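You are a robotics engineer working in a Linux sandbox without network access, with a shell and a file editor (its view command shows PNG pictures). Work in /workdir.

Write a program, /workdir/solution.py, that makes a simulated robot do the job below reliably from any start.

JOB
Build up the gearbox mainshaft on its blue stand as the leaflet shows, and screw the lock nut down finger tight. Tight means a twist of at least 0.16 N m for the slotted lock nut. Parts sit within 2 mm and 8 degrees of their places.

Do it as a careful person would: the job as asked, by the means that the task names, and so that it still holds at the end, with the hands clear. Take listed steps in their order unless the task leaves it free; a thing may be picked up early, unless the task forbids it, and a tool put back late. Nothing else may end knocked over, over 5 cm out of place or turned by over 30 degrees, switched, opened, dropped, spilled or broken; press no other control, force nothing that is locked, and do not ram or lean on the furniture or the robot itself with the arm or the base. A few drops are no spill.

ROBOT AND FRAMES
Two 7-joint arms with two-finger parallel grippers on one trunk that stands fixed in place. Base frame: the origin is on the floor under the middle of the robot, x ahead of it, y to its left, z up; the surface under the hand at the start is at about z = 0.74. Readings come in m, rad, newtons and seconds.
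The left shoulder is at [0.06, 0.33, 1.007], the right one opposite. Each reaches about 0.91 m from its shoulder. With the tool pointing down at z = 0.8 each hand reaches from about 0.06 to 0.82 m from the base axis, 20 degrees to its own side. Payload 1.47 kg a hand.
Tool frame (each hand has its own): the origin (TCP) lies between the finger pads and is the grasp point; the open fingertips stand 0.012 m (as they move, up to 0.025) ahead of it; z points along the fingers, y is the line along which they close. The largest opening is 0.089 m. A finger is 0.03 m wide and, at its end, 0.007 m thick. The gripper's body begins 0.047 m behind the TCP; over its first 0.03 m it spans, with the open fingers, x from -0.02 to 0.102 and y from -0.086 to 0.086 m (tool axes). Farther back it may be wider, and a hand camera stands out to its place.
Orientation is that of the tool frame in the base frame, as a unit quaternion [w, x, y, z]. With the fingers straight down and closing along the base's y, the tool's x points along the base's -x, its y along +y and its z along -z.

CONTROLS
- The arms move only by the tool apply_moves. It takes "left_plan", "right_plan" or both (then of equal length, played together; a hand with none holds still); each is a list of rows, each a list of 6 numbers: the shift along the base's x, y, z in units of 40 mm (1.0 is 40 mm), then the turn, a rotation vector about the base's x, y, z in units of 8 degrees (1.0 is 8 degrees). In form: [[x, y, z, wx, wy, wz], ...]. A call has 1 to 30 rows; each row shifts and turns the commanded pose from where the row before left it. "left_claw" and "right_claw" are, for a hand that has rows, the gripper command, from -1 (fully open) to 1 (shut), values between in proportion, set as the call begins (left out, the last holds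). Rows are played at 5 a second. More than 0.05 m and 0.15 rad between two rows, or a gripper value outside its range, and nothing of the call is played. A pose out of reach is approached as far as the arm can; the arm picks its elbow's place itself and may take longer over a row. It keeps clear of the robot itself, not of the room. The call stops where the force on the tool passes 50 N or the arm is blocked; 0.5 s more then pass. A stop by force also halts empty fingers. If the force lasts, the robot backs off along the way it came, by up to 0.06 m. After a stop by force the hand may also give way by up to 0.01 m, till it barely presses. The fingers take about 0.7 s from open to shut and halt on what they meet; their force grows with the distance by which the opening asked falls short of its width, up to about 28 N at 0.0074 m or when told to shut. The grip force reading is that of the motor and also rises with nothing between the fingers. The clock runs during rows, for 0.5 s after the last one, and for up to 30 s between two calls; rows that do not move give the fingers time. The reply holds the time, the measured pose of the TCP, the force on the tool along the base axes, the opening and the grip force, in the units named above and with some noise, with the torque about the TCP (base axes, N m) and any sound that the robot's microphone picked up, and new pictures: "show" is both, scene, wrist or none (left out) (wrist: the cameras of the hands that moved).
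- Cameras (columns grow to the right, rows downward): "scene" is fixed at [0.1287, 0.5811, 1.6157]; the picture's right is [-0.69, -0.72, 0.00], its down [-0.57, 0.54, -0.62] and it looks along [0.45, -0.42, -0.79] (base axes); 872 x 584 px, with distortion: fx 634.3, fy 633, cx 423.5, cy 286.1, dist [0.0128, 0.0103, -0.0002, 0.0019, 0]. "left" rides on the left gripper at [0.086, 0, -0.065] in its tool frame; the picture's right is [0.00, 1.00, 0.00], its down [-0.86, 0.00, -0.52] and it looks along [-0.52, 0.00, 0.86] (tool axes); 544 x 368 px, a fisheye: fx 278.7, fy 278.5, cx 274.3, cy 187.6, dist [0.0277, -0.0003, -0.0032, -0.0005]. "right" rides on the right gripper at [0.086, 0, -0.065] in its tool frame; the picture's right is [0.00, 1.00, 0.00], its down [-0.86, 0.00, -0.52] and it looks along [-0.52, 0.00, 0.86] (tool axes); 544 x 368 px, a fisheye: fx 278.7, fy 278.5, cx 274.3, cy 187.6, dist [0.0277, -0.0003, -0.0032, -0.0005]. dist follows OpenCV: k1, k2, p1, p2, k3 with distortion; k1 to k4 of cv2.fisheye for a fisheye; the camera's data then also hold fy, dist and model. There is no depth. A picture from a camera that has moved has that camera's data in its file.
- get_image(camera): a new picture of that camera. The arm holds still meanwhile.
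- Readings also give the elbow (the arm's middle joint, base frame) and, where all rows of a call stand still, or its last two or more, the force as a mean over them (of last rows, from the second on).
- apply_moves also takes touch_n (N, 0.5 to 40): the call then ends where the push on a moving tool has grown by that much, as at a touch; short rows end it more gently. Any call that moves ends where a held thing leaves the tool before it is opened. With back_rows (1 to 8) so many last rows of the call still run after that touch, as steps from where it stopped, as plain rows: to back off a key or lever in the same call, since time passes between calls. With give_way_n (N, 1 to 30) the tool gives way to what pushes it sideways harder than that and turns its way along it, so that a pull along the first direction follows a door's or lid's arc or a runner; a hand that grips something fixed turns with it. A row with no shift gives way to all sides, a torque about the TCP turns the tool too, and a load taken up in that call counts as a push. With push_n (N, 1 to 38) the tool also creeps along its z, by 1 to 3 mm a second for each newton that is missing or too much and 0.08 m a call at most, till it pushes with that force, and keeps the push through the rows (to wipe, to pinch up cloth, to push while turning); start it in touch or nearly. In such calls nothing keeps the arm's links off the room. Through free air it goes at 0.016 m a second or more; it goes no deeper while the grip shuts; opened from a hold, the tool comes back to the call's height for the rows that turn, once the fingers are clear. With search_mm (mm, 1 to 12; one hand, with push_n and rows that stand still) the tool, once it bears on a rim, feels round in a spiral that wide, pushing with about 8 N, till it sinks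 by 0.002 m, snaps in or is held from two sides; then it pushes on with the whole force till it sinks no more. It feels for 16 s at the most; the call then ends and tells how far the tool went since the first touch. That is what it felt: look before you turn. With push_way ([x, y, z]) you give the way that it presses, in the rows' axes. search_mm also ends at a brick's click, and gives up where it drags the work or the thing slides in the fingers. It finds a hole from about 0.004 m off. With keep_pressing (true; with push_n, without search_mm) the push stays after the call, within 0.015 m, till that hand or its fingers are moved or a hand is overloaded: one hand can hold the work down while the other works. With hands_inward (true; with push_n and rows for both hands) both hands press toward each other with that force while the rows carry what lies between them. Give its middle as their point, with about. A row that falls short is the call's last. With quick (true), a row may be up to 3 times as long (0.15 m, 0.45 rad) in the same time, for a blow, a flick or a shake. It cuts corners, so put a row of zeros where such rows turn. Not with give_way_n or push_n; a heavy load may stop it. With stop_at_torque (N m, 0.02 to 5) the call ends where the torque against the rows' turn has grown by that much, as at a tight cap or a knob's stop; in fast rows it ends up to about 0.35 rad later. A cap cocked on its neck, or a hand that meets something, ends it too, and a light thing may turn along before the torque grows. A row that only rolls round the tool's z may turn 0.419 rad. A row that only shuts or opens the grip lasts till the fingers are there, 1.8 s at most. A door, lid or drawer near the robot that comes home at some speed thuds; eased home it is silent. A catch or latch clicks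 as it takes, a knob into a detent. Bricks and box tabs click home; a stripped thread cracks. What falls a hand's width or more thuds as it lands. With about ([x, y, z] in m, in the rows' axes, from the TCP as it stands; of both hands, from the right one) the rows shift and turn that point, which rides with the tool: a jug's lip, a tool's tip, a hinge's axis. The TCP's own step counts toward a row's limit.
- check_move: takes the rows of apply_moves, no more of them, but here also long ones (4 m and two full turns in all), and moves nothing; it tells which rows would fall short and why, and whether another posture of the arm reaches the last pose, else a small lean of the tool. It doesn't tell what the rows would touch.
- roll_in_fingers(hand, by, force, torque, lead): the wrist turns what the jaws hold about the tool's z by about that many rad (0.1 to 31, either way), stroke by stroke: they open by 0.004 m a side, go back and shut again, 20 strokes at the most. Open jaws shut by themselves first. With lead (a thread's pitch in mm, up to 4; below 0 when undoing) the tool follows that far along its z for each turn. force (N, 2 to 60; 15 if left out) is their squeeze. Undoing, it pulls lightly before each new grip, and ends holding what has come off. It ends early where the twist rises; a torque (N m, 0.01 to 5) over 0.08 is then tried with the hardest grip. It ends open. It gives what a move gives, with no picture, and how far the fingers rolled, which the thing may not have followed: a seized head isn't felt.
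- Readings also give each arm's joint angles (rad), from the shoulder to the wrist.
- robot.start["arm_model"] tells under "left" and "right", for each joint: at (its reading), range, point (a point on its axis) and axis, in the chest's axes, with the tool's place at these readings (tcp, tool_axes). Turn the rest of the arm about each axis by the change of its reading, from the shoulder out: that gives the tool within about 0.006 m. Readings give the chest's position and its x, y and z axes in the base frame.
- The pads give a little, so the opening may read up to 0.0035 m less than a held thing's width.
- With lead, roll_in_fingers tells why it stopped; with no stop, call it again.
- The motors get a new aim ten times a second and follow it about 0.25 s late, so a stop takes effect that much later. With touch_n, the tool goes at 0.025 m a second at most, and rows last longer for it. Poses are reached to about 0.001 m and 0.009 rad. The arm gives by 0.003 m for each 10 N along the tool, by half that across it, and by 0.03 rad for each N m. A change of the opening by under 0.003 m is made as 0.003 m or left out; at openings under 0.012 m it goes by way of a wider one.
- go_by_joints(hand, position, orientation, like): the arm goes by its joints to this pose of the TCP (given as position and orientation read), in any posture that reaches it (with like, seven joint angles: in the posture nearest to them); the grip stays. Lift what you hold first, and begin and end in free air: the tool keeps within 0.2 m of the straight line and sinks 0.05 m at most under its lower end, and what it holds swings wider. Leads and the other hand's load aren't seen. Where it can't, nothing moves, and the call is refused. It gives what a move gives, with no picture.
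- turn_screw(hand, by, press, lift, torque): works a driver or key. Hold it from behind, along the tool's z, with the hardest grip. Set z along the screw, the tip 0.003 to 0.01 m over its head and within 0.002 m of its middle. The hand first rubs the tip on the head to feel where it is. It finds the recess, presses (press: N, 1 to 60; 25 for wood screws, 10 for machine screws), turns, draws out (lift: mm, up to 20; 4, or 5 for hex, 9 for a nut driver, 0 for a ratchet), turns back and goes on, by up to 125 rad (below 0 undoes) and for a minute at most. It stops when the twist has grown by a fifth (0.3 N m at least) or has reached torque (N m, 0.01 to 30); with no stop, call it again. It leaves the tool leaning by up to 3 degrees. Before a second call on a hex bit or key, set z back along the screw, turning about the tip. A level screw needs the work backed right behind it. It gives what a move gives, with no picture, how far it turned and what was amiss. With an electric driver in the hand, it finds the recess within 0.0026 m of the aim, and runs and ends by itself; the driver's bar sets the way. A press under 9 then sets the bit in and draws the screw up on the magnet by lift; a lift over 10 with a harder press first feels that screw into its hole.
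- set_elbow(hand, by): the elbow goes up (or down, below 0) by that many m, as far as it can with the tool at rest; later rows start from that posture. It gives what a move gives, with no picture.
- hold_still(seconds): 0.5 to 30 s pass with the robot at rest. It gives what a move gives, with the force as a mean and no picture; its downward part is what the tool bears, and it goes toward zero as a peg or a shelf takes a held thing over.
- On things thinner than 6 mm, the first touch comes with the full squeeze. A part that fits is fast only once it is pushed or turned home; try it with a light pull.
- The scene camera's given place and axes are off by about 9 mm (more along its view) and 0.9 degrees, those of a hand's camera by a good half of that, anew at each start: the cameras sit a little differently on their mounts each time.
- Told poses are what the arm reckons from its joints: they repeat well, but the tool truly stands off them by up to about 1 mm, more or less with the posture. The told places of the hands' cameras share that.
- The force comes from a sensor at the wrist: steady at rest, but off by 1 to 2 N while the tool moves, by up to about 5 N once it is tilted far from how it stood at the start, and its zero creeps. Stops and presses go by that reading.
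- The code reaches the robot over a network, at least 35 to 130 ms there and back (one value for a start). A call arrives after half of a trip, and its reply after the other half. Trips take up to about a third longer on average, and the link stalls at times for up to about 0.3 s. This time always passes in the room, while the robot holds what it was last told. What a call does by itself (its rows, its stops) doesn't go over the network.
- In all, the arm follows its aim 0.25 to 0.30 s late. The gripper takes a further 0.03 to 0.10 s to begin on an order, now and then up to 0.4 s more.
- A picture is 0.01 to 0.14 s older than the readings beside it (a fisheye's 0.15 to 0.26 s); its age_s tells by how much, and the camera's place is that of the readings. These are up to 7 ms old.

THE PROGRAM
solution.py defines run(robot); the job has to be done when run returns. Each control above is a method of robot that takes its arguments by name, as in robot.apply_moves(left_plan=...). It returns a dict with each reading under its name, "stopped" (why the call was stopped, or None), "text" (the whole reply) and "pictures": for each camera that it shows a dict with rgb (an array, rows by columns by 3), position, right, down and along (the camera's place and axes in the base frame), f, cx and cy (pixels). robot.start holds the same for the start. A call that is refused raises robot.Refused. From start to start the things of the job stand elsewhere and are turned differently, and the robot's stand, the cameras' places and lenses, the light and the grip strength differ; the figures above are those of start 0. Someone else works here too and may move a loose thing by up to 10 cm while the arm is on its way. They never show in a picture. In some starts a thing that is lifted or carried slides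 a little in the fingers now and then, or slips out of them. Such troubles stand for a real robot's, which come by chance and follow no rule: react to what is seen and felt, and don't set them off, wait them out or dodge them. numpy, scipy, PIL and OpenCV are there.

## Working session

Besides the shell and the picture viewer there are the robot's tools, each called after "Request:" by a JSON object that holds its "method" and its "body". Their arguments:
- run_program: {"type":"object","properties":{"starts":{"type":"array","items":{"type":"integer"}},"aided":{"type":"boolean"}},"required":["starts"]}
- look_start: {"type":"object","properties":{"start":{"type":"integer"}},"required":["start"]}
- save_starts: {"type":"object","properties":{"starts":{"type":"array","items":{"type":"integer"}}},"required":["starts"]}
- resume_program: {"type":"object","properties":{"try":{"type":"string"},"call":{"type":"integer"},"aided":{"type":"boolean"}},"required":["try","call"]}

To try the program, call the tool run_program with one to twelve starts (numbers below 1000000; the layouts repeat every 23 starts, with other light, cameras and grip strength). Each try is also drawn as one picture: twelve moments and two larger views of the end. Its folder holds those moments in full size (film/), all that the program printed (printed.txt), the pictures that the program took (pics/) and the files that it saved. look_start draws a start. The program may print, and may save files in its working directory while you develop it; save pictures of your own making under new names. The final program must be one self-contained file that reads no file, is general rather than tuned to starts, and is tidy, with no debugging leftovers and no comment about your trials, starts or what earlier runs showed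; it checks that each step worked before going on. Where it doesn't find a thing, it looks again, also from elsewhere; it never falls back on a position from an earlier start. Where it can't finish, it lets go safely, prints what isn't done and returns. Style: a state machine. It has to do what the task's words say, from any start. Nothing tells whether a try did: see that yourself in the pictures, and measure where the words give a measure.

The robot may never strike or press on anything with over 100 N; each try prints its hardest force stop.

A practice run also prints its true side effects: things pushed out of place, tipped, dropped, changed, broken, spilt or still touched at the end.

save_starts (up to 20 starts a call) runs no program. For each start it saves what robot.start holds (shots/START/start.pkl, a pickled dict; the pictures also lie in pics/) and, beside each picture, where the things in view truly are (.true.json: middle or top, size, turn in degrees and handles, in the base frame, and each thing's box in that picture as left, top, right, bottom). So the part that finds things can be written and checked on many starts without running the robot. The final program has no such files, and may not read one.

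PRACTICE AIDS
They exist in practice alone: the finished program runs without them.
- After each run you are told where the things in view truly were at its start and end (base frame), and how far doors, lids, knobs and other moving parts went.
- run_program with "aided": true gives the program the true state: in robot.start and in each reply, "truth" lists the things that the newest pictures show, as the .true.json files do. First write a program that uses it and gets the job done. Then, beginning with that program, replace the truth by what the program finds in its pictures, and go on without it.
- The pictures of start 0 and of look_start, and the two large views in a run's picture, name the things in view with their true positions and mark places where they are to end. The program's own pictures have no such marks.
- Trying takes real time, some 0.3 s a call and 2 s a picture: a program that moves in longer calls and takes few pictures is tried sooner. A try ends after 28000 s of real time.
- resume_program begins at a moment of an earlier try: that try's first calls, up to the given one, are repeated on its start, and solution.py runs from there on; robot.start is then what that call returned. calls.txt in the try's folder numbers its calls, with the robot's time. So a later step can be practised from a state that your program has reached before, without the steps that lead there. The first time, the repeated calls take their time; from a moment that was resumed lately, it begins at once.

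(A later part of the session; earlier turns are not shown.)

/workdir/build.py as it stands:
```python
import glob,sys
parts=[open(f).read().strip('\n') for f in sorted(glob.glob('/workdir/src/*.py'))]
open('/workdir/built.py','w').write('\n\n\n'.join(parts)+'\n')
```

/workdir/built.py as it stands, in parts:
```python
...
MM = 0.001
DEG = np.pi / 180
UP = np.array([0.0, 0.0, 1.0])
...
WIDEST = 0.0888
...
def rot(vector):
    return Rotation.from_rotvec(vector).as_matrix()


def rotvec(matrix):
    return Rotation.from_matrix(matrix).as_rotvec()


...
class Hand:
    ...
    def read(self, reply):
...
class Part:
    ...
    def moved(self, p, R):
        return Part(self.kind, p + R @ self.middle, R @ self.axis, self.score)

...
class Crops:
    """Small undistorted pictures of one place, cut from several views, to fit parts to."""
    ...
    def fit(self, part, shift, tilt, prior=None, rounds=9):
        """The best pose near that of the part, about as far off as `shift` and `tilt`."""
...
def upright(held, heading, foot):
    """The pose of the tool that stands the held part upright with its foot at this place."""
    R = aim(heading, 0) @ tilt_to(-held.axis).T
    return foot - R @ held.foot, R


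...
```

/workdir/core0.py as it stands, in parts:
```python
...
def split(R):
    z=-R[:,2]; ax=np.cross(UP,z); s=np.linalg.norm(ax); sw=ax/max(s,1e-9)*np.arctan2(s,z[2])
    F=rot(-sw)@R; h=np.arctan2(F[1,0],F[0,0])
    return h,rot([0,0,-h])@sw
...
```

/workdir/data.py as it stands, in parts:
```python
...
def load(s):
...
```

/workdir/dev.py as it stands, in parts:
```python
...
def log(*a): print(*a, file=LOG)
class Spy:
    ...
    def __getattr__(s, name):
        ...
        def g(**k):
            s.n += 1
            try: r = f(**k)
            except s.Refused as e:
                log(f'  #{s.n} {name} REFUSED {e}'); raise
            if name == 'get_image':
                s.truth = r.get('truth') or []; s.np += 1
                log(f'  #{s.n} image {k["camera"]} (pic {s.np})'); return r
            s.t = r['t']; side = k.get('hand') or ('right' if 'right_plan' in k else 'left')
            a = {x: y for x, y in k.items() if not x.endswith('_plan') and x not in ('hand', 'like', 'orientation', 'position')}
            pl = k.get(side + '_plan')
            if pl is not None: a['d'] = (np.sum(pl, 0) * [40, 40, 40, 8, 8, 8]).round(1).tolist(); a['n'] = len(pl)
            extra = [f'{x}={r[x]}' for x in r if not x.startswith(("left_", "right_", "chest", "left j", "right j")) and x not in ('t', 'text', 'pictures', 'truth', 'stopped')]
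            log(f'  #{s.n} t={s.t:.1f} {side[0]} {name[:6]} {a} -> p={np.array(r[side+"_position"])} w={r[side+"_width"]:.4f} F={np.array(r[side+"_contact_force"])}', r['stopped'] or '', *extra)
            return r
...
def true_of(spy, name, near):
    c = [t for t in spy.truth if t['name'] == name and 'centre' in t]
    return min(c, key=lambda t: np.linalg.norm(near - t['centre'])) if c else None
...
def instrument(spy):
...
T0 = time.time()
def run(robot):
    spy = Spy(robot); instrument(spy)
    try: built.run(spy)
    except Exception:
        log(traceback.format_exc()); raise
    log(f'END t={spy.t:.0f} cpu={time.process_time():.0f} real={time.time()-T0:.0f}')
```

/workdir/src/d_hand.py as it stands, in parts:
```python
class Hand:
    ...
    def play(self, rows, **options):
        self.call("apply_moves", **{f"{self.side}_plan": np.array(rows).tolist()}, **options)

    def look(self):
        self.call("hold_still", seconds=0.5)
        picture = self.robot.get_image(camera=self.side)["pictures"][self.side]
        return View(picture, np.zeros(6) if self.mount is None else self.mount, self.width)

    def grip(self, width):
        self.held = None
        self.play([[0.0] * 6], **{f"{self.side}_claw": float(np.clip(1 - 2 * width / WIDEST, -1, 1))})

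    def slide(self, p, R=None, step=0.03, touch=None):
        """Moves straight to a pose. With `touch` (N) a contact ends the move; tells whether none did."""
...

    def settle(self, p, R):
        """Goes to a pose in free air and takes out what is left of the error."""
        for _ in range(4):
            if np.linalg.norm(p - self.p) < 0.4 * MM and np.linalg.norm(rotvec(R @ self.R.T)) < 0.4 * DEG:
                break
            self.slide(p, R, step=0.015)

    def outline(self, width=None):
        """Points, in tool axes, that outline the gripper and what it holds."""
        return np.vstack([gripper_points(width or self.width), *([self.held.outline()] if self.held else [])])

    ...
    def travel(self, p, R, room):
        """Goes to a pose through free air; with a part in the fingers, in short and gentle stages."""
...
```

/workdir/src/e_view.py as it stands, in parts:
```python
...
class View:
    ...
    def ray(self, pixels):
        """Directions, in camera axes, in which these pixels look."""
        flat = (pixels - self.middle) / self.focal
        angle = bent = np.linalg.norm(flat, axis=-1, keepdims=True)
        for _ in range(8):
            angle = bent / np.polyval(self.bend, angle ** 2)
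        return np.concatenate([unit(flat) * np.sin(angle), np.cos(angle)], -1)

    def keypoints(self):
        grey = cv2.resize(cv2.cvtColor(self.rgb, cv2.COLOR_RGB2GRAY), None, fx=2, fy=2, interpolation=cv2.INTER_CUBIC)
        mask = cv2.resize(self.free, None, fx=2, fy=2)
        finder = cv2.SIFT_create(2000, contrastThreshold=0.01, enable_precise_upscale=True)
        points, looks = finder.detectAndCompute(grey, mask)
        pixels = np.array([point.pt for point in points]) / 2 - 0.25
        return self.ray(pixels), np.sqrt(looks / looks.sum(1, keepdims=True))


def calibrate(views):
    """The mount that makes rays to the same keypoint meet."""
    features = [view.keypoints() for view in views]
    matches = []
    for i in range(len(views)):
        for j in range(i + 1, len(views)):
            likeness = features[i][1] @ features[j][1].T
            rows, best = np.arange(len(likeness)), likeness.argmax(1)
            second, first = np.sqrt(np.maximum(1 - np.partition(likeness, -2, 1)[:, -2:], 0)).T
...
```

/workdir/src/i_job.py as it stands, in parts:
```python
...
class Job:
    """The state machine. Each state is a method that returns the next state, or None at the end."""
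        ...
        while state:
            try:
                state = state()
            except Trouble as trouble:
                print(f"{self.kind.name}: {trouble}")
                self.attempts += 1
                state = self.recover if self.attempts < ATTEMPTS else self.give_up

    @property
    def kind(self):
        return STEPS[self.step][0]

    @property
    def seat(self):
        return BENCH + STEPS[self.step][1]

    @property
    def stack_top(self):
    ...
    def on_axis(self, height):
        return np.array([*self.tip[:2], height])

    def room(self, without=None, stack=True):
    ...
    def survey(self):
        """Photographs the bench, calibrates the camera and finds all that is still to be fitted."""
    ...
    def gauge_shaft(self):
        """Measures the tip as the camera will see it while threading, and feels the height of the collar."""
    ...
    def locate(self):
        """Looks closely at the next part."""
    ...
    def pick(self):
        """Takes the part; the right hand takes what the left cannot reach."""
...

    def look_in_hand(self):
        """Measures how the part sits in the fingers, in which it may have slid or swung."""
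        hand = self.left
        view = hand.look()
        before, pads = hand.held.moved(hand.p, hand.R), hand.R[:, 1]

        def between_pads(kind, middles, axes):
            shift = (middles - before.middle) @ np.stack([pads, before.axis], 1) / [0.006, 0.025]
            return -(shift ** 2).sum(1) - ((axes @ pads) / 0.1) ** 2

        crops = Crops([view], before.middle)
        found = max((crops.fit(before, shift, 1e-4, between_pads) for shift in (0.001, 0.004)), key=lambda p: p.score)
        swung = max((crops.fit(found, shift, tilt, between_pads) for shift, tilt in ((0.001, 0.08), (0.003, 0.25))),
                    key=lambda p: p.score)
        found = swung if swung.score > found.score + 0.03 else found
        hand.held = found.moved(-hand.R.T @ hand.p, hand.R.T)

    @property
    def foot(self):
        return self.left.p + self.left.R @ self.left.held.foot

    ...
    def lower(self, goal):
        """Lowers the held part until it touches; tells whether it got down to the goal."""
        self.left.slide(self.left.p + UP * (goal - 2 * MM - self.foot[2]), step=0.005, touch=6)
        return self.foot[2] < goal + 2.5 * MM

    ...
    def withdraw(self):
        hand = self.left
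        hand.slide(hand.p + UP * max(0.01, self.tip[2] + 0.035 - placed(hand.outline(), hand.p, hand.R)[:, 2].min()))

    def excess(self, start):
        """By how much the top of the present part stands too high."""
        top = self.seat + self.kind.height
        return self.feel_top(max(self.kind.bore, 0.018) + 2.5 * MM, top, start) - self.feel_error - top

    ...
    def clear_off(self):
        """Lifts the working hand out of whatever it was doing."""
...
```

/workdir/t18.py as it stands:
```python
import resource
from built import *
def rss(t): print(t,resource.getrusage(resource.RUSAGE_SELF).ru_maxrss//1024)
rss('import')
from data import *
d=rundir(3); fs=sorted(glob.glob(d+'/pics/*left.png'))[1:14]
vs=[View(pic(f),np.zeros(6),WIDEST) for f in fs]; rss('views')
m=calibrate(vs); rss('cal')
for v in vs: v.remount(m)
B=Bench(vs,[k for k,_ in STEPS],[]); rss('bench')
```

```bash
cd /workdir; python3 - <<'E'
s=open('src/e_view.py').read()
a=s.index("    def keypoints(self):"); b=s.index("def calibrate")
s=s[:a]+'''    def keypoints(self):
        """Rays to the keypoints, and their looks. They are sought strip by strip, which needs little memory."""
        grey = cv2.resize(cv2.cvtColor(self.rgb, cv2.COLOR_RGB2GRAY), None, fx=2, fy=2, interpolation=cv2.INTER_CUBIC)
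        free = cv2.resize(self.free, None, fx=2, fy=2)
        finder = cv2.SIFT_create(700, contrastThreshold=0.01, enable_precise_upscale=True)
        pixels, looks = [], []
        for left in range(0, grey.shape[1], 224):
            strip = np.s_[:, max(left - 48, 0):left + 272]
            columns = np.arange(grey.shape[1])[strip[1]]
            points, found = finder.detectAndCompute(grey[strip], free[strip] * (columns // 224 == left // 224))
            pixels += [(point.pt[0] + columns[0], point.pt[1]) for point in points]
            looks += list(found) if points else []
        return self.ray(np.array(pixels) / 2 - 0.25), np.sqrt(looks / np.sum(looks, 1, keepdims=True))


'''+s[b:]
open('src/e_view.py','w').write(s)
s=open('t18.py').read().replace("m=calibrate(vs); rss('cal')","t=time.process_time(); m=calibrate(vs); rss('cal'); print(time.process_time()-t,(m-pickle.load(open('cache/cal3.pkl','rb'))[0])*[1e3,1e3,1e3,57,57,57])")
open('t18.py','w').write(s)
E
python3 build.py; OMP_NUM_THREADS=1 python3 t18.py
```

```text
import 100
views 119
cal 184
3.448145545 [ 0.011 -0.009 -0.04  -0.    -0.     0.   ]
bench 212
```

```bash
cd /workdir; python3 - <<'E'
s=open('src/i_job.py').read()
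a=s.index("    def look_in_hand(self):"); b=s.index("    @property\n    def foot(self):")
s=s[:a]+'''    def look_in_hand(self):
        """Measures how the part sits in the fingers, in which it may have slid."""
        hand = self.left
        view = hand.look()
        before, pads = hand.held.moved(hand.p, hand.R), hand.R[:, 1]

        def between_pads(kind, middles, axes):
            return -(((middles - before.middle) @ pads) / 0.008) ** 2

        crops = Crops([view], before.middle)
        found, slid = (max((crops.fit(before, shift * np.array([1, 1, rise]), 1e-4, between_pads)
                            for shift in (0.001, 0.004)), key=lambda part: part.score) for rise in (0.01, 1))
        if slid.score > found.score + 0.04 and abs(slid.middle - found.middle)[2] > 3 * MM:
            found = slid
        hand.held = found.moved(-hand.R.T @ hand.p, hand.R.T)

'''+s[b:]
open('src/i_job.py','w').write(s)
s=open('src/d_hand.py').read()
a=s.index("    def settle(self, p, R):"); b=s.index("    def outline(self")
s=s[:a]+'''    def settle(self, p, R):
        """Goes to a pose in free air and takes out most of what is left of the error."""
        self.slide(p, R, step=0.015)
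        for _ in range(3):
            turn = rotvec(R @ self.R.T)
            if np.linalg.norm((p - self.p) * [1, 1, 0.5]) < 0.6 * MM and np.linalg.norm(turn) < 0.6 * DEG:
                break
            self.slide(self.p + 0.7 * (p - self.p), rot(0.7 * turn) @ self.R)

'''+s[b:]
open('src/d_hand.py','w').write(s)
s=open('dev.py').read()
s=s.replace('''F={np.array(r[side+"_contact_force"])}\'''','''F={np.array(r[side+"_contact_force"])} T={np.array(r[side+"_torque"])}\'''')
open('dev.py','w').write(s)
E
python3 build.py
cat > exp2.py <<'E'
import os
from dev import *
def run(robot):
    spy=Spy(robot); instrument(spy); s=int(os.getcwd().split('start')[-1]); v=s%12
    J=Job(spy); h=J.left; J.survey(); J.gauge_shaft()
    def true(tag):
        h.look(); t=true_of(spy,J.kind.name,J.tip)
        say(tag,'TRUE',t and (((np.array(t['centre'])-J.on_axis(J.seat+J.kind.height/2))*1e3).round(1),'tilt',t['tilt'],'yaw',t['yaw']))
    def say(*a): log('>>',*a)
    def st(tag):
        held=h.held.moved(h.p,h.R)
        say(tag,'foot',((J.foot-J.on_axis(J.seat))*1e3).round(1),'tilt %.1f'%(held.tilt/DEG),'head %.1f'%((np.arctan2(h.R[1,1],h.R[0,1])-np.pi/2-J.heading+np.pi)/DEG%360-180),'F',h.force,(h.stopped or '')[-90:].replace('; the commanded pose is now the measured one',''))
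    def push(n,rows,turn=0,**k):
        h.play([[0,0,0,0,0,turn/8]]*rows,push_n=n,push_way=[0,0,-1],**({'about':(J.foot-h.p).tolist()} if turn else {}),**k); st(f'push {n} turn {turn*rows} {k}')
    for step in (4,5,10,11):
      try:
        J.step=step; say('PART',J.kind.name,'variant',v)
        J.locate(); assert J.pick()==J.thread
        h.travel(*upright(h.held,J.heading,J.tip+0.035*UP),J.room())
        h.settle(*upright(h.held,J.heading,J.tip+0.012*UP)); J.look_in_hand()
        h.settle(*upright(h.held,J.heading,J.tip+0.004*UP)); st('over')
        if step==11:
            J.lower(J.seat); st('touch')
            if v in (0,1,2): pass
            elif v in (3,4): 
                for n in (6,12,20,30): push(n,8)
            elif v in (5,6,7):
                for n in (6,12,20,30): push(n,8,give_way_n=2)
            elif v in (8,9):
                for n,t in ((6,2),(6,-2),(12,2),(12,-2),(20,2)): push(n,8,t)
            else:
                for n,t in ((6,2),(6,-2),(12,2),(12,-2),(20,2)): push(n,8,t,give_way_n=2)
        else:
            J.lower(J.seat+.002); st('touch'); true('touch')
            n=(4,8,14)[v%3]; k=({},{'give_way_n':2},{'give_way_n':1},{'stop_at_torque':.15})[v//3]
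            for _ in range(7):
                if J.foot[2]<J.seat+.008: break
                push(n,5,2,**k)
        true('end')
        h.grip(h.width+.005); true('released')
        h.grip(h.width+.012); say('excess',J.excess(J.tip[2]+J.kind.height)*1e3); true('felt'); J.withdraw()
      except Trouble as e:
        say('TROUBLE',e); J.clear_off(); h.grip(WIDEST)
    log(f'END t={spy.t:.0f} cpu={time.process_time():.0f} real={time.time()-T0:.0f}')
E
cat > solution.py <<'E'
import sys
sys.path.insert(0,'/workdir')
from exp2 import run
E
```

```text
(no output)
```

Request:
{"method": "run_program", "body": {"starts": [0,1,2,3,4,5,6,7,8,10,33,47], "aided": true}}

```text
start 0: the program ran to its end; ended at 326 s after 236 calls; force stops 0; side effects: none; picture: runs/021_start0/film.png
truly, at the start (base frame, m): bronze thrust washer middle [0.569, -0.072, 0.759], turned -88.0 degrees; large needle bearing middle [0.499, -0.073, 0.761], turned 48.0 degrees; large gear middle [0.42, 0.412, 0.753], turned 16.0 degrees; brass synchro ring middle [0.649, 0.021, 0.761], turned -88.0 degrees; splined hub middle [0.68, 0.441, 0.756], turned 151.0 degrees; grooved sleeve middle [0.558, 0.226, 0.75], turned 153.0 degrees; brass synchro ring middle [0.652, -0.069, 0.761], turned -88.0 degrees; small needle bearing middle [0.474, 0.151, 0.752], turned 167.0 degrees; medium gear middle [0.822, 0.471, 0.752], turned 168.0 degrees; black spacer middle [0.565, 0.118, 0.747], turned 68.0 degrees; small gear middle [0.354, 0.231, 0.749], turned 14.0 degrees; ball bearing middle [0.734, 0.143, 0.746], turned -108.0 degrees; steel washer middle [0.434, -0.078, 0.759], turned -88.0 degrees; slotted lock nut middle [0.712, 0.26, 0.746], turned 101.0 degrees
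truly, at the end (base frame, m): bronze thrust washer middle [0.569, -0.072, 0.759], turned -88.0 degrees; large needle bearing middle [0.499, -0.073, 0.761], turned 48.0 degrees; large gear middle [0.42, 0.412, 0.753], turned 16.0 degrees; brass synchro ring middle [0.649, 0.021, 0.761], turned -88.0 degrees; splined hub middle [0.64, 0.177, 0.821], turned -178.0 degrees; grooved sleeve middle [0.641, 0.177, 0.837], turned 116.0 degrees; brass synchro ring middle [0.652, -0.069, 0.761], turned -88.0 degrees; small needle bearing middle [0.474, 0.151, 0.752], turned 167.0 degrees; medium gear middle [0.822, 0.471, 0.752], turned 168.0 degrees; black spacer middle [0.565, 0.118, 0.747], turned 68.0 degrees; small gear middle [0.64, 0.177, 0.877], turned 59.0 degrees; ball bearing middle [0.735, 0.143, 0.746], turned -107.0 degrees; steel washer middle [0.434, -0.078, 0.759], turned -88.0 degrees; slotted lock nut middle [0.712, 0.26, 0.746], turned 101.0 degrees; leaflet middle [0.93, 0.116, 0.873], turned -89.0 degrees; parts board middle [0.542, -0.028, 0.751], turned -88.0 degrees

start 1: the program ran to its end; ended at 299 s after 216 calls; force stops 0; side effects: none; picture: runs/021_start1/film.png
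truly, at the start (base frame, m): bronze thrust washer middle [0.609, -0.153, 0.759], turned -99.0 degrees; large needle bearing middle [0.582, 0.005, 0.757], turned 49.0 degrees; large gear middle [0.56, 0.412, 0.761], turned -24.0 degrees; brass synchro ring middle [0.706, -0.078, 0.761], turned -99.0 degrees; splined hub middle [0.526, 0.162, 0.748], turned -155.0 degrees; grooved sleeve middle [0.466, 0.313, 0.758], turned 26.0 degrees; brass synchro ring middle [0.691, -0.167, 0.761], turned -99.0 degrees; small needle bearing middle [0.752, 0.109, 0.752], turned -143.0 degrees; medium gear middle [0.588, 0.282, 0.76], turned 49.0 degrees; black spacer middle [0.711, 0.048, 0.747], turned -92.0 degrees; small gear middle [0.859, 0.371, 0.749], turned -23.0 degrees; ball bearing middle [0.545, 0.074, 0.746], turned -122.0 degrees; steel washer middle [0.476, -0.131, 0.759], turned -99.0 degrees; slotted lock nut middle [0.624, 0.193, 0.751], turned 17.0 degrees
truly, at the end (base frame, m): bronze thrust washer middle [0.609, -0.153, 0.759], turned -99.0 degrees; large needle bearing middle [0.582, 0.005, 0.757], turned 49.0 degrees; large gear middle [0.56, 0.412, 0.761], turned -24.0 degrees; brass synchro ring middle [0.706, -0.078, 0.761], turned -99.0 degrees; splined hub middle [0.64, 0.127, 0.821], turned -61.0 degrees; grooved sleeve middle [0.638, 0.128, 0.782], turned 79.0 degrees; brass synchro ring middle [0.691, -0.167, 0.761], turned -99.0 degrees; small needle bearing middle [0.752, 0.109, 0.752], turned -143.0 degrees; medium gear middle [0.588, 0.282, 0.76], turned 49.0 degrees; black spacer middle [0.711, 0.048, 0.747], turned -92.0 degrees; small gear middle [0.859, 0.371, 0.749], turned -23.0 degrees; ball bearing middle [0.64, 0.126, 0.919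], turned -158.0 degrees; steel washer middle [0.476, -0.131, 0.759], turned -99.0 degrees; slotted lock nut middle [0.624, 0.193, 0.751], turned 17.0 degrees; leaflet middle [0.887, 0.109, 0.873], turned -89.0 degrees; parts board middle [0.611, 0.345, 0.751], turned -84.0 degrees

start 2: the program ran to its end; ended at 327 s after 239 calls; force stops 0; side effects: none; picture: runs/021_start2/film.png
truly, at the start (base frame, m): bronze thrust washer middle [0.617, -0.1, 0.759], turned -100.0 degrees; large needle bearing middle [0.738, 0.16, 0.753], turned -77.0 degrees; large gear middle [0.671, 0.454, 0.761], turned 103.0 degrees; brass synchro ring middle [0.714, -0.026, 0.761], turned -100.0 degrees; splined hub middle [0.526, 0.179, 0.748], turned -88.0 degrees; grooved sleeve middle [0.472, 0.344, 0.756], turned 165.0 degrees; brass synchro ring middle [0.698, -0.115, 0.761], turned -100.0 degrees; small needle bearing middle [0.658, 0.019, 0.76], turned 146.0 degrees; medium gear middle [0.367, 0.38, 0.752], turned 93.0 degrees; black spacer middle [0.616, -0.164, 0.752], turned -1.0 degrees; small gear middle [0.771, 0.469, 0.757], turned -38.0 degrees; ball bearing middle [0.436, 0.143, 0.746], turned -37.0 degrees; steel washer middle [0.484, -0.076, 0.759], turned -100.0 degrees; slotted lock nut middle [0.63, 0.245, 0.746], turned 18.0 degrees
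truly, at the end (base frame, m): bronze thrust washer middle [0.617, -0.1, 0.759], turned -100.0 degrees; large needle bearing middle [0.738, 0.16, 0.753], turned -77.0 degrees; large gear middle [0.671, 0.454, 0.761], turned 103.0 degrees; brass synchro ring middle [0.714, -0.026, 0.761], turned -100.0 degrees; splined hub middle [0.64, 0.177, 0.821], turned -62.0 degrees; grooved sleeve middle [0.641, 0.178, 0.782], turned -155.0 degrees; brass synchro ring middle [0.698, -0.115, 0.761], turned -100.0 degrees; small needle bearing middle [0.658, 0.019, 0.76], turned 146.0 degrees; medium gear middle [0.367, 0.38, 0.752], turned 93.0 degrees; black spacer middle [0.616, -0.164, 0.752], turned -1.0 degrees; small gear middle [0.64, 0.177, 0.877], turned -60.0 degrees; ball bearing middle [0.64, 0.177, 0.918], turned -17.0 degrees; steel washer middle [0.484, -0.076, 0.759], turned -100.0 degrees; slotted lock nut middle [0.63, 0.245, 0.746], turned 18.0 degrees; parts board middle [0.635, 0.377, 0.751], turned -90.0 degrees; leaflet middle [0.914, 0.166, 0.873], turned -88.0 degrees

start 3: the program ran to its end; ended at 391 s after 273 calls; force stops 0; side effects: none; picture: runs/021_start3/film.png
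truly, at the start (base frame, m): bronze thrust washer middle [0.66, -0.068, 0.759], turned -90.0 degrees; large needle bearing middle [0.416, 0.133, 0.753], turned 128.0 degrees; large gear middle [0.768, 0.474, 0.759], turned 97.0 degrees; brass synchro ring middle [0.743, 0.022, 0.761], turned -90.0 degrees; splined hub middle [0.491, 0.194, 0.748], turned 95.0 degrees; grooved sleeve middle [0.735, 0.204, 0.75], turned 113.0 degrees; brass synchro ring middle [0.743, -0.068, 0.761], turned -90.0 degrees; small needle bearing middle [0.552, 0.198, 0.752], turned 170.0 degrees; medium gear middle [0.587, 0.548, 0.752], turned 172.0 degrees; black spacer middle [0.702, -0.161, 0.747], turned -108.0 degrees; small gear middle [0.472, 0.268, 0.756], turned 150.0 degrees; ball bearing middle [0.585, -0.104, 0.754], turned -2.0 degrees; steel washer middle [0.525, -0.068, 0.759], turned -90.0 degrees; slotted lock nut middle [0.615, 0.348, 0.754], turned -170.0 degrees
truly, at the end (base frame, m): bronze thrust washer middle [0.66, -0.068, 0.759], turned -90.0 degrees; large needle bearing middle [0.416, 0.133, 0.753], turned 128.0 degrees; large gear middle [0.768, 0.474, 0.759], turned 97.0 degrees; brass synchro ring middle [0.743, 0.022, 0.761], turned -90.0 degrees; splined hub middle [0.64, 0.177, 0.821], turned 120.0 degrees; grooved sleeve middle [0.64, 0.178, 0.782], turned 94.0 degrees; brass synchro ring middle [0.743, -0.068, 0.761], turned -90.0 degrees; small needle bearing middle [0.552, 0.198, 0.752], turned 170.0 degrees; medium gear middle [0.587, 0.548, 0.752], turned 172.0 degrees; black spacer middle [0.702, -0.161, 0.747], turned -108.0 degrees; small gear middle [0.64, 0.177, 0.877], turned 180.0 degrees; ball bearing middle [0.64, 0.176, 0.916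], turned -88.0 degrees; steel washer middle [0.525, -0.068, 0.759], turned -90.0 degrees; slotted lock nut middle [0.615, 0.347, 0.754], turned -170.0 degrees; parts board middle [0.611, 0.374, 0.751], turned -89.0 degrees; leaflet middle [0.914, 0.183, 0.873], turned -91.0 degrees

start 4: the program ran to its end; ended at 356 s after 259 calls; force stops 0; side effects: none; picture: runs/021_start4/film.png
truly, at the start (base frame, m): bronze thrust washer middle [0.53, -0.125, 0.759], turned -93.0 degrees; large needle bearing middle [0.452, 0.141, 0.753], turned -167.0 degrees; large gear middle [0.545, 0.167, 0.753], turned 94.0 degrees; brass synchro ring middle [0.617, -0.039, 0.761], turned -93.0 degrees; splined hub middle [0.471, 0.376, 0.753], turned -88.0 degrees; grooved sleeve middle [0.766, 0.121, 0.75], turned 125.0 degrees; brass synchro ring middle [0.613, -0.129, 0.761], turned -93.0 degrees; small needle bearing middle [0.374, 0.017, 0.76], turned 35.0 degrees; medium gear middle [0.656, 0.464, 0.752], turned 25.0 degrees; black spacer middle [0.434, -0.039, 0.755], turned 26.0 degrees; small gear middle [0.526, 0.457, 0.749], turned 134.0 degrees; ball bearing middle [0.627, -0.263, 0.746], turned -11.0 degrees; steel washer middle [0.395, -0.118, 0.759], turned -93.0 degrees; slotted lock nut middle [0.764, 0.462, 0.746], turned -18.0 degrees; parts board middle [0.507, -0.079, 0.751], turned -93.0 degrees
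truly, at the end (base frame, m): bronze thrust washer middle [0.53, -0.125, 0.759], turned -93.0 degrees; large needle bearing middle [0.452, 0.141, 0.753], turned -167.0 degrees; large gear middle [0.545, 0.167, 0.753], turned 94.0 degrees; brass synchro ring middle [0.617, -0.039, 0.761], turned -93.0 degrees; splined hub middle [0.64, 0.127, 0.821], turned 1.0 degrees; grooved sleeve middle [0.641, 0.129, 0.837], turned 96.0 degrees; brass synchro ring middle [0.613, -0.129, 0.761], turned -93.0 degrees; small needle bearing middle [0.374, 0.017, 0.76], turned 35.0 degrees; medium gear middle [0.656, 0.464, 0.752], turned 25.0 degrees; black spacer middle [0.434, -0.039, 0.755], turned 26.0 degrees; small gear middle [0.64, 0.127, 0.877], turned 121.0 degrees; ball bearing middle [0.64, 0.126, 0.913], turned -21.0 degrees; steel washer middle [0.395, -0.118, 0.759], turned -93.0 degrees; slotted lock nut middle [0.764, 0.462, 0.746], turned -18.0 degrees; parts board middle [0.635, 0.327, 0.751], turned -90.0 degrees; leaflet middle [0.925, 0.134, 0.873], turned -92.0 degrees

start 5: the program crashed; ended at 326 s after 225 calls; force stops 0; side effects: ms bearing is still touched; picture: runs/021_start5/film.png
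truly, at the start (base frame, m): bronze thrust washer middle [0.66, -0.168, 0.759], turned -90.0 degrees; large needle bearing middle [0.397, 0.101, 0.753], turned -140.0 degrees; large gear middle [0.742, 0.253, 0.761], turned 96.0 degrees; brass synchro ring middle [0.743, -0.078, 0.761], turned -90.0 degrees; splined hub middle [0.494, 0.062, 0.748], turned -11.0 degrees; grooved sleeve middle [0.746, 0.158, 0.755], turned 45.0 degrees; brass synchro ring middle [0.743, -0.168, 0.761], turned -90.0 degrees; small needle bearing middle [0.727, 0.032, 0.752], turned 159.0 degrees; medium gear middle [0.61, 0.437, 0.752], turned 169.0 degrees; black spacer middle [0.614, 0.004, 0.747], turned -116.0 degrees; small gear middle [0.412, 0.217, 0.749], turned -125.0 degrees; ball bearing middle [0.749, -0.272, 0.746], turned -47.0 degrees; steel washer middle [0.525, -0.168, 0.759], turned -90.0 degrees; slotted lock nut middle [0.653, 0.246, 0.754], turned 33.0 degrees; yellow hose middle [0.558, -0.443, 0.743]
truly, at the end (base frame, m): bronze thrust washer middle [0.66, -0.168, 0.759], turned -90.0 degrees; large gear middle [0.742, 0.253, 0.761], turned 96.0 degrees; brass synchro ring middle [0.743, -0.078, 0.761], turned -90.0 degrees; grooved sleeve middle [0.639, 0.078, 0.782], turned 15.0 degrees; brass synchro ring middle [0.743, -0.168, 0.761], turned -90.0 degrees; medium gear middle [0.61, 0.437, 0.752], turned 169.0 degrees; black spacer middle [0.614, 0.004, 0.747], turned -116.0 degrees; ball bearing middle [0.749, -0.271, 0.801], turned -47.0 degrees; steel washer middle [0.525, -0.168, 0.759], turned -90.0 degrees; parts board middle [0.635, -0.123, 0.751], turned -90.0 degrees; yellow hose plug middle [0.656, -0.417, 0.747], turned -90.0 degrees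; yellow hose plug middle [0.656, -0.469, 0.747], turned -90.0 degrees; yellow hose middle [0.558, -0.443, 0.743]; red hose plug middle [0.648, -0.521, 0.747], turned -90.0 degrees; red hose plug middle [0.648, -0.573, 0.747], turned -90.0 degrees; red hose middle [0.55, -0.547, 0.743]
Traceback (most recent call last):
  File "/workdir/exp2.py", line 18, in run
    J.locate(); assert J.pick()==J.thread
                       ^^^^^^^^^^^^^^^^^^
AssertionError

start 6: the program ran to its end; ended at 348 s after 250 calls; force stops 0; side effects: none; picture: runs/021_start6/film.png
truly, at the start (base frame, m): bronze thrust washer middle [0.612, -0.171, 0.759], turned -92.0 degrees; large needle bearing middle [0.703, -0.276, 0.753], turned -24.0 degrees; large gear middle [0.674, 0.334, 0.761], turned 69.0 degrees; brass synchro ring middle [0.697, -0.084, 0.761], turned -92.0 degrees; splined hub middle [0.622, 0.462, 0.748], turned 164.0 degrees; grooved sleeve middle [0.527, 0.058, 0.75], turned 33.0 degrees; brass synchro ring middle [0.695, -0.174, 0.761], turned -92.0 degrees; small needle bearing middle [0.559, -0.049, 0.76], turned 72.0 degrees; medium gear middle [0.578, 0.309, 0.76], turned 36.0 degrees; black spacer middle [0.746, 0.132, 0.747], turned -103.0 degrees; small gear middle [0.627, 0.17, 0.755], turned 130.0 degrees; ball bearing middle [0.755, 0.049, 0.746], turned 57.0 degrees; steel washer middle [0.477, -0.167, 0.759], turned -92.0 degrees; slotted lock nut middle [0.468, 0.18, 0.746], turned 143.0 degrees
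truly, at the end (base frame, m): bronze thrust washer middle [0.612, -0.171, 0.759], turned -92.0 degrees; large needle bearing middle [0.703, -0.276, 0.753], turned -24.0 degrees; large gear middle [0.674, 0.334, 0.761], turned 69.0 degrees; brass synchro ring middle [0.697, -0.084, 0.761], turned -92.0 degrees; splined hub middle [0.64, 0.077, 0.821], turned -179.0 degrees; grooved sleeve middle [0.641, 0.084, 0.785], turned 90.0 degrees; brass synchro ring middle [0.695, -0.174, 0.761], turned -92.0 degrees; small needle bearing middle [0.559, -0.049, 0.76], turned 72.0 degrees; medium gear middle [0.578, 0.309, 0.76], turned 36.0 degrees; black spacer middle [0.746, 0.132, 0.747], turned -103.0 degrees; small gear middle [0.64, 0.077, 0.877], turned 179.0 degrees; ball bearing middle [0.758, 0.049, 0.746], turned 59.0 degrees; steel washer middle [0.477, -0.167, 0.759], turned -92.0 degrees; slotted lock nut middle [0.468, 0.18, 0.746], turned 143.0 degrees; leaflet middle [0.93, 0.116, 0.873], turned -91.0 degrees; parts board middle [0.588, -0.126, 0.751], turned -92.0 degrees

start 7: the program ran to its end; ended at 370 s after 265 calls; force stops 0; side effects: none; picture: runs/021_start7/film.png
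truly, at the start (base frame, m): bronze thrust washer middle [0.676, -0.086, 0.759], turned -88.0 degrees; large needle bearing middle [0.63, -0.154, 0.757], turned 173.0 degrees; large gear middle [0.706, 0.538, 0.758], turned 66.0 degrees; brass synchro ring middle [0.755, 0.007, 0.761], turned -88.0 degrees; splined hub middle [0.751, 0.228, 0.748], turned -39.0 degrees; grooved sleeve middle [0.645, 0.247, 0.757], turned -84.0 degrees; brass synchro ring middle [0.759, -0.083, 0.761], turned -88.0 degrees; small needle bearing middle [0.553, 0.122, 0.752], turned -164.0 degrees; medium gear middle [0.578, 0.396, 0.76], turned 77.0 degrees; black spacer middle [0.343, 0.065, 0.747], turned -150.0 degrees; small gear middle [0.536, 0.2, 0.749], turned -29.0 degrees; ball bearing middle [0.442, 0.154, 0.746], turned -7.0 degrees; steel washer middle [0.541, -0.091, 0.759], turned -88.0 degrees; slotted lock nut middle [0.727, 0.159, 0.746], turned 76.0 degrees
truly, at the end (base frame, m): bronze thrust washer middle [0.676, -0.086, 0.759], turned -88.0 degrees; large needle bearing middle [0.63, -0.154, 0.757], turned 173.0 degrees; large gear middle [0.706, 0.538, 0.758], turned 66.0 degrees; brass synchro ring middle [0.755, 0.007, 0.761], turned -88.0 degrees; splined hub middle [0.64, 0.177, 0.821], turned 1.0 degrees; grooved sleeve middle [0.64, 0.178, 0.782], turned -48.0 degrees; brass synchro ring middle [0.759, -0.083, 0.761], turned -88.0 degrees; small needle bearing middle [0.553, 0.122, 0.752], turned -164.0 degrees; medium gear middle [0.578, 0.396, 0.76], turned 77.0 degrees; black spacer middle [0.343, 0.065, 0.747], turned -150.0 degrees; small gear middle [0.64, 0.177, 0.877], turned 1.0 degrees; ball bearing middle [0.64, 0.177, 0.903], turned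 23.0 degrees; steel washer middle [0.541, -0.091, 0.759], turned -88.0 degrees; slotted lock nut middle [0.727, 0.159, 0.746], turned 76.0 degrees; leaflet middle [0.925, 0.135, 0.873], turned -90.0 degrees; parts board middle [0.649, -0.042, 0.751], turned -88.0 degrees

start 8: the program ran to its end; ended at 368 s after 260 calls; force stops 0; side effects: none; picture: runs/021_start8/film.png
truly, at the start (base frame, m): bronze thrust washer middle [0.66, 0.032, 0.759], turned -90.0 degrees; large needle bearing middle [0.334, 0.13, 0.753], turned -88.0 degrees; large gear middle [0.438, 0.497, 0.753], turned 130.0 degrees; brass synchro ring middle [0.743, 0.122, 0.761], turned -90.0 degrees; splined hub middle [0.663, 0.554, 0.756], turned -175.0 degrees; grooved sleeve middle [0.546, 0.251, 0.75], turned 39.0 degrees; brass synchro ring middle [0.743, 0.032, 0.761], turned -90.0 degrees; small needle bearing middle [0.41, 0.196, 0.752], turned 162.0 degrees; medium gear middle [0.439, 0.366, 0.752], turned -11.0 degrees; black spacer middle [0.787, -0.049, 0.747], turned 11.0 degrees; small gear middle [0.769, 0.259, 0.749], turned 7.0 degrees; ball bearing middle [0.427, 0.278, 0.746], turned 10.0 degrees; steel washer middle [0.525, 0.032, 0.759], turned -90.0 degrees; slotted lock nut middle [0.725, 0.349, 0.746], turned 90.0 degrees
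truly, at the end (base frame, m): bronze thrust washer middle [0.66, 0.032, 0.759], turned -90.0 degrees; large needle bearing middle [0.334, 0.13, 0.753], turned -88.0 degrees; large gear middle [0.438, 0.497, 0.753], turned 130.0 degrees; brass synchro ring middle [0.743, 0.122, 0.761], turned -90.0 degrees; splined hub middle [0.64, 0.277, 0.821], turned 121.0 degrees; grooved sleeve middle [0.642, 0.278, 0.782], turned 0.0 degrees; brass synchro ring middle [0.743, 0.032, 0.761], turned -90.0 degrees; small needle bearing middle [0.41, 0.196, 0.752], turned 162.0 degrees; medium gear middle [0.439, 0.366, 0.752], turned -11.0 degrees; black spacer middle [0.787, -0.049, 0.747], turned 11.0 degrees; small gear middle [0.64, 0.277, 0.877], turned 1.0 degrees; ball bearing middle [0.641, 0.277, 0.913], turned 38.0 degrees; steel washer middle [0.525, 0.032, 0.759], turned -90.0 degrees; slotted lock nut middle [0.725, 0.349, 0.746], turned 90.0 degrees; parts board middle [0.657, 0.497, 0.751], turned -93.0 degrees; parts board middle [0.635, 0.077, 0.751], turned -90.0 degrees

start 10: the program crashed; ended at 96 s after 58 calls; force stops 0; side effects: none; picture: runs/021_start10/film.png
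truly, at the start (base frame, m): bronze thrust washer middle [0.61, -0.115, 0.759], turned -98.0 degrees; large needle bearing middle [0.657, 0.086, 0.753], turned 95.0 degrees; large gear middle [0.846, 0.46, 0.753], turned 85.0 degrees; brass synchro ring middle [0.704, -0.037, 0.761], turned -98.0 degrees; splined hub middle [0.61, 0.285, 0.756], turned -176.0 degrees; grooved sleeve middle [0.617, 0.384, 0.758], turned -34.0 degrees; brass synchro ring middle [0.692, -0.126, 0.761], turned -98.0 degrees; small needle bearing middle [0.438, 0.117, 0.752], turned 99.0 degrees; medium gear middle [0.576, 0.166, 0.757], turned 75.0 degrees; black spacer middle [0.808, -0.164, 0.747], turned 159.0 degrees; small gear middle [0.434, 0.351, 0.749], turned 34.0 degrees; ball bearing middle [0.773, 0.126, 0.746], turned 95.0 degrees; steel washer middle [0.476, -0.096, 0.759], turned -98.0 degrees; slotted lock nut middle [0.536, 0.432, 0.754], turned 15.0 degrees
truly, at the end (base frame, m): bronze thrust washer middle [0.61, -0.115, 0.759], turned -98.0 degrees; large needle bearing middle [0.657, 0.086, 0.753], turned 95.0 degrees; large gear middle [0.846, 0.46, 0.753], turned 85.0 degrees; brass synchro ring middle [0.704, -0.037, 0.761], turned -98.0 degrees; splined hub middle [0.61, 0.285, 0.756], turned -176.0 degrees; grooved sleeve middle [0.617, 0.384, 0.758], turned -34.0 degrees; brass synchro ring middle [0.692, -0.126, 0.761], turned -98.0 degrees; small needle bearing middle [0.438, 0.117, 0.752], turned 99.0 degrees; medium gear middle [0.576, 0.166, 0.757], turned 75.0 degrees; black spacer middle [0.808, -0.164, 0.747], turned 159.0 degrees; small gear middle [0.434, 0.351, 0.749], turned 34.0 degrees; ball bearing middle [0.773, 0.126, 0.746], turned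 95.0 degrees; steel washer middle [0.476, -0.096, 0.759], turned -98.0 degrees; slotted lock nut middle [0.536, 0.432, 0.754], turned 15.0 degrees; parts board middle [0.635, 0.377, 0.751], turned -90.0 degrees; leaflet middle [0.922, 0.18, 0.873], turned -87.0 degrees
Traceback (most recent call last):
  File "/workdir/exp2.py", line 5, in run
    J=Job(spy); h=J.left; J.survey(); J.gauge_shaft()
                                      ~~~~~~~~~~~~~^^
  File "/workdir/dev.py", line 43, in g
    try: r = f(self, *a, **k)
             ~^^^^^^^^^^^^^^^
  File "/workdir/dev.py", line 43, in g
    try: r = f(self, *a, **k)
             ~^^^^^^^^^^^^^^^
  File "/workdir/built.py", line 997, in gauge_shaft
    raise Trouble("the shaft's collar is not where it was expected")
built.Trouble: the shaft's collar is not where it was expected

start 33: the program ran to its end; ended at 308 s after 223 calls; force stops 0; side effects: none; picture: runs/021_start33/film.png
truly, at the start (base frame, m): bronze thrust washer middle [0.61, -0.115, 0.759], turned -98.0 degrees; large needle bearing middle [0.657, 0.086, 0.753], turned 95.0 degrees; large gear middle [0.846, 0.46, 0.753], turned 85.0 degrees; brass synchro ring middle [0.704, -0.037, 0.761], turned -98.0 degrees; splined hub middle [0.61, 0.285, 0.756], turned -176.0 degrees; grooved sleeve middle [0.617, 0.384, 0.758], turned -34.0 degrees; brass synchro ring middle [0.692, -0.126, 0.761], turned -98.0 degrees; small needle bearing middle [0.438, 0.117, 0.752], turned 99.0 degrees; medium gear middle [0.576, 0.166, 0.757], turned 75.0 degrees; black spacer middle [0.808, -0.164, 0.747], turned 159.0 degrees; small gear middle [0.434, 0.351, 0.749], turned 34.0 degrees; ball bearing middle [0.773, 0.126, 0.746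], turned 95.0 degrees; steel washer middle [0.476, -0.096, 0.759], turned -98.0 degrees; slotted lock nut middle [0.536, 0.432, 0.754], turned 15.0 degrees
truly, at the end (base frame, m): bronze thrust washer middle [0.61, -0.115, 0.759], turned -98.0 degrees; large needle bearing middle [0.657, 0.086, 0.753], turned 95.0 degrees; large gear middle [0.846, 0.46, 0.753], turned 85.0 degrees; brass synchro ring middle [0.704, -0.037, 0.761], turned -98.0 degrees; splined hub middle [0.64, 0.177, 0.821], turned -120.0 degrees; grooved sleeve middle [0.617, 0.384, 0.758], turned -34.0 degrees; brass synchro ring middle [0.692, -0.126, 0.761], turned -98.0 degrees; small needle bearing middle [0.438, 0.117, 0.752], turned 99.0 degrees; medium gear middle [0.576, 0.166, 0.757], turned 75.0 degrees; black spacer middle [0.808, -0.164, 0.747], turned 159.0 degrees; small gear middle [0.64, 0.177, 0.877], turned 61.0 degrees; ball bearing middle [0.641, 0.177, 0.91], turned -50.0 degrees; steel washer middle [0.476, -0.096, 0.759], turned -98.0 degrees; slotted lock nut middle [0.536, 0.432, 0.754], turned 15.0 degrees; parts board middle [0.635, 0.377, 0.751], turned -90.0 degrees; leaflet middle [0.922, 0.18, 0.873], turned -87.0 degrees

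start 47: the program ran to its end; ended at 250 s after 186 calls; force stops 0; side effects: none; picture: runs/021_start47/film.png
truly, at the start (base frame, m): bronze thrust washer middle [0.609, -0.153, 0.759], turned -99.0 degrees; large needle bearing middle [0.582, 0.005, 0.757], turned 49.0 degrees; large gear middle [0.56, 0.412, 0.761], turned -24.0 degrees; brass synchro ring middle [0.706, -0.078, 0.761], turned -99.0 degrees; splined hub middle [0.526, 0.162, 0.748], turned -155.0 degrees; grooved sleeve middle [0.466, 0.313, 0.758], turned 26.0 degrees; brass synchro ring middle [0.691, -0.167, 0.761], turned -99.0 degrees; small needle bearing middle [0.752, 0.109, 0.752], turned -143.0 degrees; medium gear middle [0.588, 0.282, 0.76], turned 49.0 degrees; black spacer middle [0.711, 0.048, 0.747], turned -92.0 degrees; small gear middle [0.859, 0.371, 0.749], turned -23.0 degrees; ball bearing middle [0.545, 0.074, 0.746], turned -122.0 degrees; steel washer middle [0.476, -0.131, 0.759], turned -99.0 degrees; slotted lock nut middle [0.624, 0.193, 0.751], turned 17.0 degrees; yellow hose middle [0.558, -0.393, 0.743]
truly, at the end (base frame, m): bronze thrust washer middle [0.609, -0.153, 0.759], turned -99.0 degrees; large needle bearing middle [0.582, 0.005, 0.757], turned 49.0 degrees; large gear middle [0.56, 0.412, 0.761], turned -24.0 degrees; brass synchro ring middle [0.706, -0.078, 0.761], turned -99.0 degrees; splined hub middle [0.64, 0.127, 0.821], turned -58.0 degrees; grooved sleeve middle [0.64, 0.132, 0.836], turned 56.0 degrees; brass synchro ring middle [0.691, -0.167, 0.761], turned -99.0 degrees; small needle bearing middle [0.752, 0.109, 0.752], turned -143.0 degrees; medium gear middle [0.588, 0.282, 0.76], turned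 49.0 degrees; black spacer middle [0.711, 0.048, 0.747], turned -92.0 degrees; small gear middle [0.859, 0.371, 0.749], turned -23.0 degrees; ball bearing middle [0.475, 0.123, 0.746], turned -124.0 degrees; steel washer middle [0.476, -0.131, 0.759], turned -99.0 degrees; slotted lock nut middle [0.624, 0.193, 0.751], turned 17.0 degrees; parts board middle [0.592, -0.105, 0.751], turned -99.0 degrees; leaflet middle [0.887, 0.109, 0.873], turned -89.0 degrees
```

```bash
cd /workdir; cat > sh.py <<'E'
import sys,re,glob
run,part=sys.argv[1],sys.argv[2]
for f in sorted(glob.glob(f'runs/{run}_start*/log.txt'),key=lambda f:int(re.findall(r'start(\d+)',f)[0])%12):
    on=False
    for l in open(f):
        if l.startswith('>> PART'): on=part in l
        if on and l.startswith('>>'):
            l=l[3:].strip().replace("the force on the tool changed by as much as was asked","T").replace("stopped in row","row").replace('(left hand): ','').replace("'","")
            l=re.sub(r'\s+',' ',l).replace('array','').replace('give_way_n','gw').replace('stop_at_torque','sat')
            if not l.startswith(('over','felt')): print('\n'+f[5:-8]+' '+l[-10:] if l.startswith('PART') else '  '+l[:125])
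E
python3 sh.py 021 bearing
```

```text
021_start0  variant 0
  TROUBLE the ball bearing slipped out of the fingers

021_start1  variant 1
  touch foot [ 0.8 0.3 27.5] tilt 0.2 head 180.0 F [ 1.3 -0.2 -0.8] as was asked; the commanded pose now lies on the rows line,
  end TRUE (([ 0.9, 0.7, 28. ]), tilt, 0, yaw, -158.0)
  released TRUE (([ 0.9, 0.7, 28. ]), tilt, 0, yaw, -158.0)
  excess 26.913797106581928

021_start2  variant 2
  touch foot [ 0.6 0.1 26.9] tilt 0.2 head -180.0 F [ 1.9 0.1 -1.2] as was asked; the commanded pose now lies on the rows line,
  end TRUE (([ 0.5, -0.7, 27. ]), tilt, 0, yaw, -17.0)
  released TRUE (([ 0.5, -0.7, 27. ]), tilt, 0, yaw, -17.0)
  excess 26.724881960139225

021_start3  variant 3
  touch foot [ 0.7 -0.2 29.4] tilt 0.3 head -180.0 F [-0.2 0. -0.1] as was asked; the commanded pose now lies on the rows line,
  push 6 turn 0 {} foot [ 0.7 -0.2 29.3] tilt 0.4 head 180.0 F [-2.2 0.4 4.6]
  push 12 turn 0 {} foot [ 0.8 -0.1 29.3] tilt 0.5 head 179.9 F [-5.3 1.3 12.2]
  push 20 turn 0 {} foot [ 1.1 -0.5 27.2] tilt 0.9 head 179.9 F [-5.6 1.3 18.9]
  push 30 turn 0 {} foot [ 1.5 -0.6 11. ] tilt 1.1 head 179.7 F [-10. 2.5 26. ]
  end TRUE (([ 1.1, -1.4, 24. ]), tilt, 17, yaw, -88.0)
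  released TRUE (([ 1.1, -1.4, 24. ]), tilt, 17, yaw, -88.0)
  excess 24.694874599062054

021_start4  variant 4
  touch foot [ 0.7 -0.4 27.2] tilt 0.1 head -179.6 F [ 2.3 -0.8 -1.6] as was asked; the commanded pose now lies on the rows lin
  push 6 turn 0 {} foot [ 0.7 -0.4 27.2] tilt 0.2 head -179.8 F [-2. 0.9 5.6]
  push 12 turn 0 {} foot [ 0.8 -0.3 27.3] tilt 0.3 head -179.8 F [-4.2 1.8 11.5]
  push 20 turn 0 {} foot [ 1. -1.3 22.3] tilt 0.6 head 179.9 F [-4.5 0.9 17.2]
  push 30 turn 0 {} foot [ 0.8 -1.4 2.7] tilt 1.0 head -179.9 F [-6. 1.7 17.2]
  end TRUE (([ 0.7, -1.6, 21. ]), tilt, 15, yaw, -21.0)
  released TRUE (([ 0.7, -1.6, 21. ]), tilt, 15, yaw, -21.0)
  excess 21.256459829330666

021_start5  variant 5

021_start6  variant 6
  TROUBLE the ball bearing slipped out of the fingers

021_start7  variant 7
  touch foot [-0.6 0.1 27.3] tilt 0.3 head -180.0 F [-1.7 1.4 -4. ] as was asked; the commanded pose now lies on the rows line,
  push 6 turn 0 {gw: 2} foot [-0.6 0.1 27. ] tilt 0.3 head -179.8 F [-3.3 1.9 5.2]
  push 12 turn 0 {gw: 2} foot [-0.7 -0.1 26. ] tilt 0.6 head -179.8 F [-3.6 1.9 11.8]
  push 20 turn 0 {gw: 2} foot [-1.1 -0.4 14.6] tilt 0.7 head -179.9 F [-5. 2. 13.7]
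  push 30 turn 0 {gw: 2} foot [-1.1 -0.5 -2.9] tilt 1.0 head 180.0 F [-5.6 2.1 27.3]
  end TRUE (([-1.5, -1.1, 11. ]), tilt, 5, yaw, 23.0)
  released TRUE (([-1.5, -1.1, 11. ]), tilt, 5, yaw, 23.0)
  excess 10.739755244455917

021_start8  variant 8
  touch foot [ 0.6 -0.3 27.9] tilt 0.0 head 179.8 F [ 1.2 -1.7 -2.1] as was asked; the commanded pose now lies on the rows line
  push 6 turn 16 {} foot [ 0.4 0.4 26.7] tilt 0.3 head -164.5 F [0.1 0.1 5.1]
  push 6 turn -16 {} foot [ 0.4 0.1 26.4] tilt 0.2 head -179.6 F [-2.2 -0.3 5.5]
  push 12 turn 16 {} foot [ 0.5 0.4 25. ] tilt 0.5 head -164.2 F [-3.4 0.2 11.8]
  push 12 turn -16 {} foot [ 0.2 0.1 24.1] tilt 0.2 head -179.9 F [-4.2 -0.2 10.3]
  push 20 turn 16 {} foot [ 0.7 0.1 20.9] tilt 0.5 head -164.2 F [-5.4 0.4 17.6]
  end TRUE (([ 1.4, 0.1, 21. ]), tilt, 3, yaw, 38.0)
  released TRUE (([ 1.4, 0.1, 21. ]), tilt, 3, yaw, 38.0)
  excess 21.06128721283884

021_start33  variant 9
  touch foot [ 0.7 0.7 28.3] tilt 0.3 head -180.0 F [ 1.9 -0.5 -1.9] as was asked; the commanded pose now lies on the rows line
  push 6 turn 16 {} foot [ 1.4 0.7 25. ] tilt 0.6 head -164.0 F [1.4 0.2 5.3]
  push 6 turn -16 {} foot [ 0.9 1. 23.8] tilt 0.1 head -179.6 F [1.2 0.7 4.2]
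  push 12 turn 16 {} foot [ 1.6 0.4 21.5] tilt 0.7 head -164.2 F [ 0.8 0.2 10.2]
  push 12 turn -16 {} foot [ 1.6 0.5 19.6] tilt 0.4 head -179.4 F [-0.4 0.4 10. ]
  push 20 turn 16 {} foot [ 1.8 1.2 15.8] tilt 0.7 head -164.1 F [-2.7 2.1 16.7]
  end TRUE (([ 2.4, 0.4, 18. ]), tilt, 5, yaw, -50.0)
  released TRUE (([ 2.4, 0.4, 18. ]), tilt, 5, yaw, -50.0)
  excess 18.3626596271409

021_start47 variant 11
  TROUBLE it is not where it was seen
```

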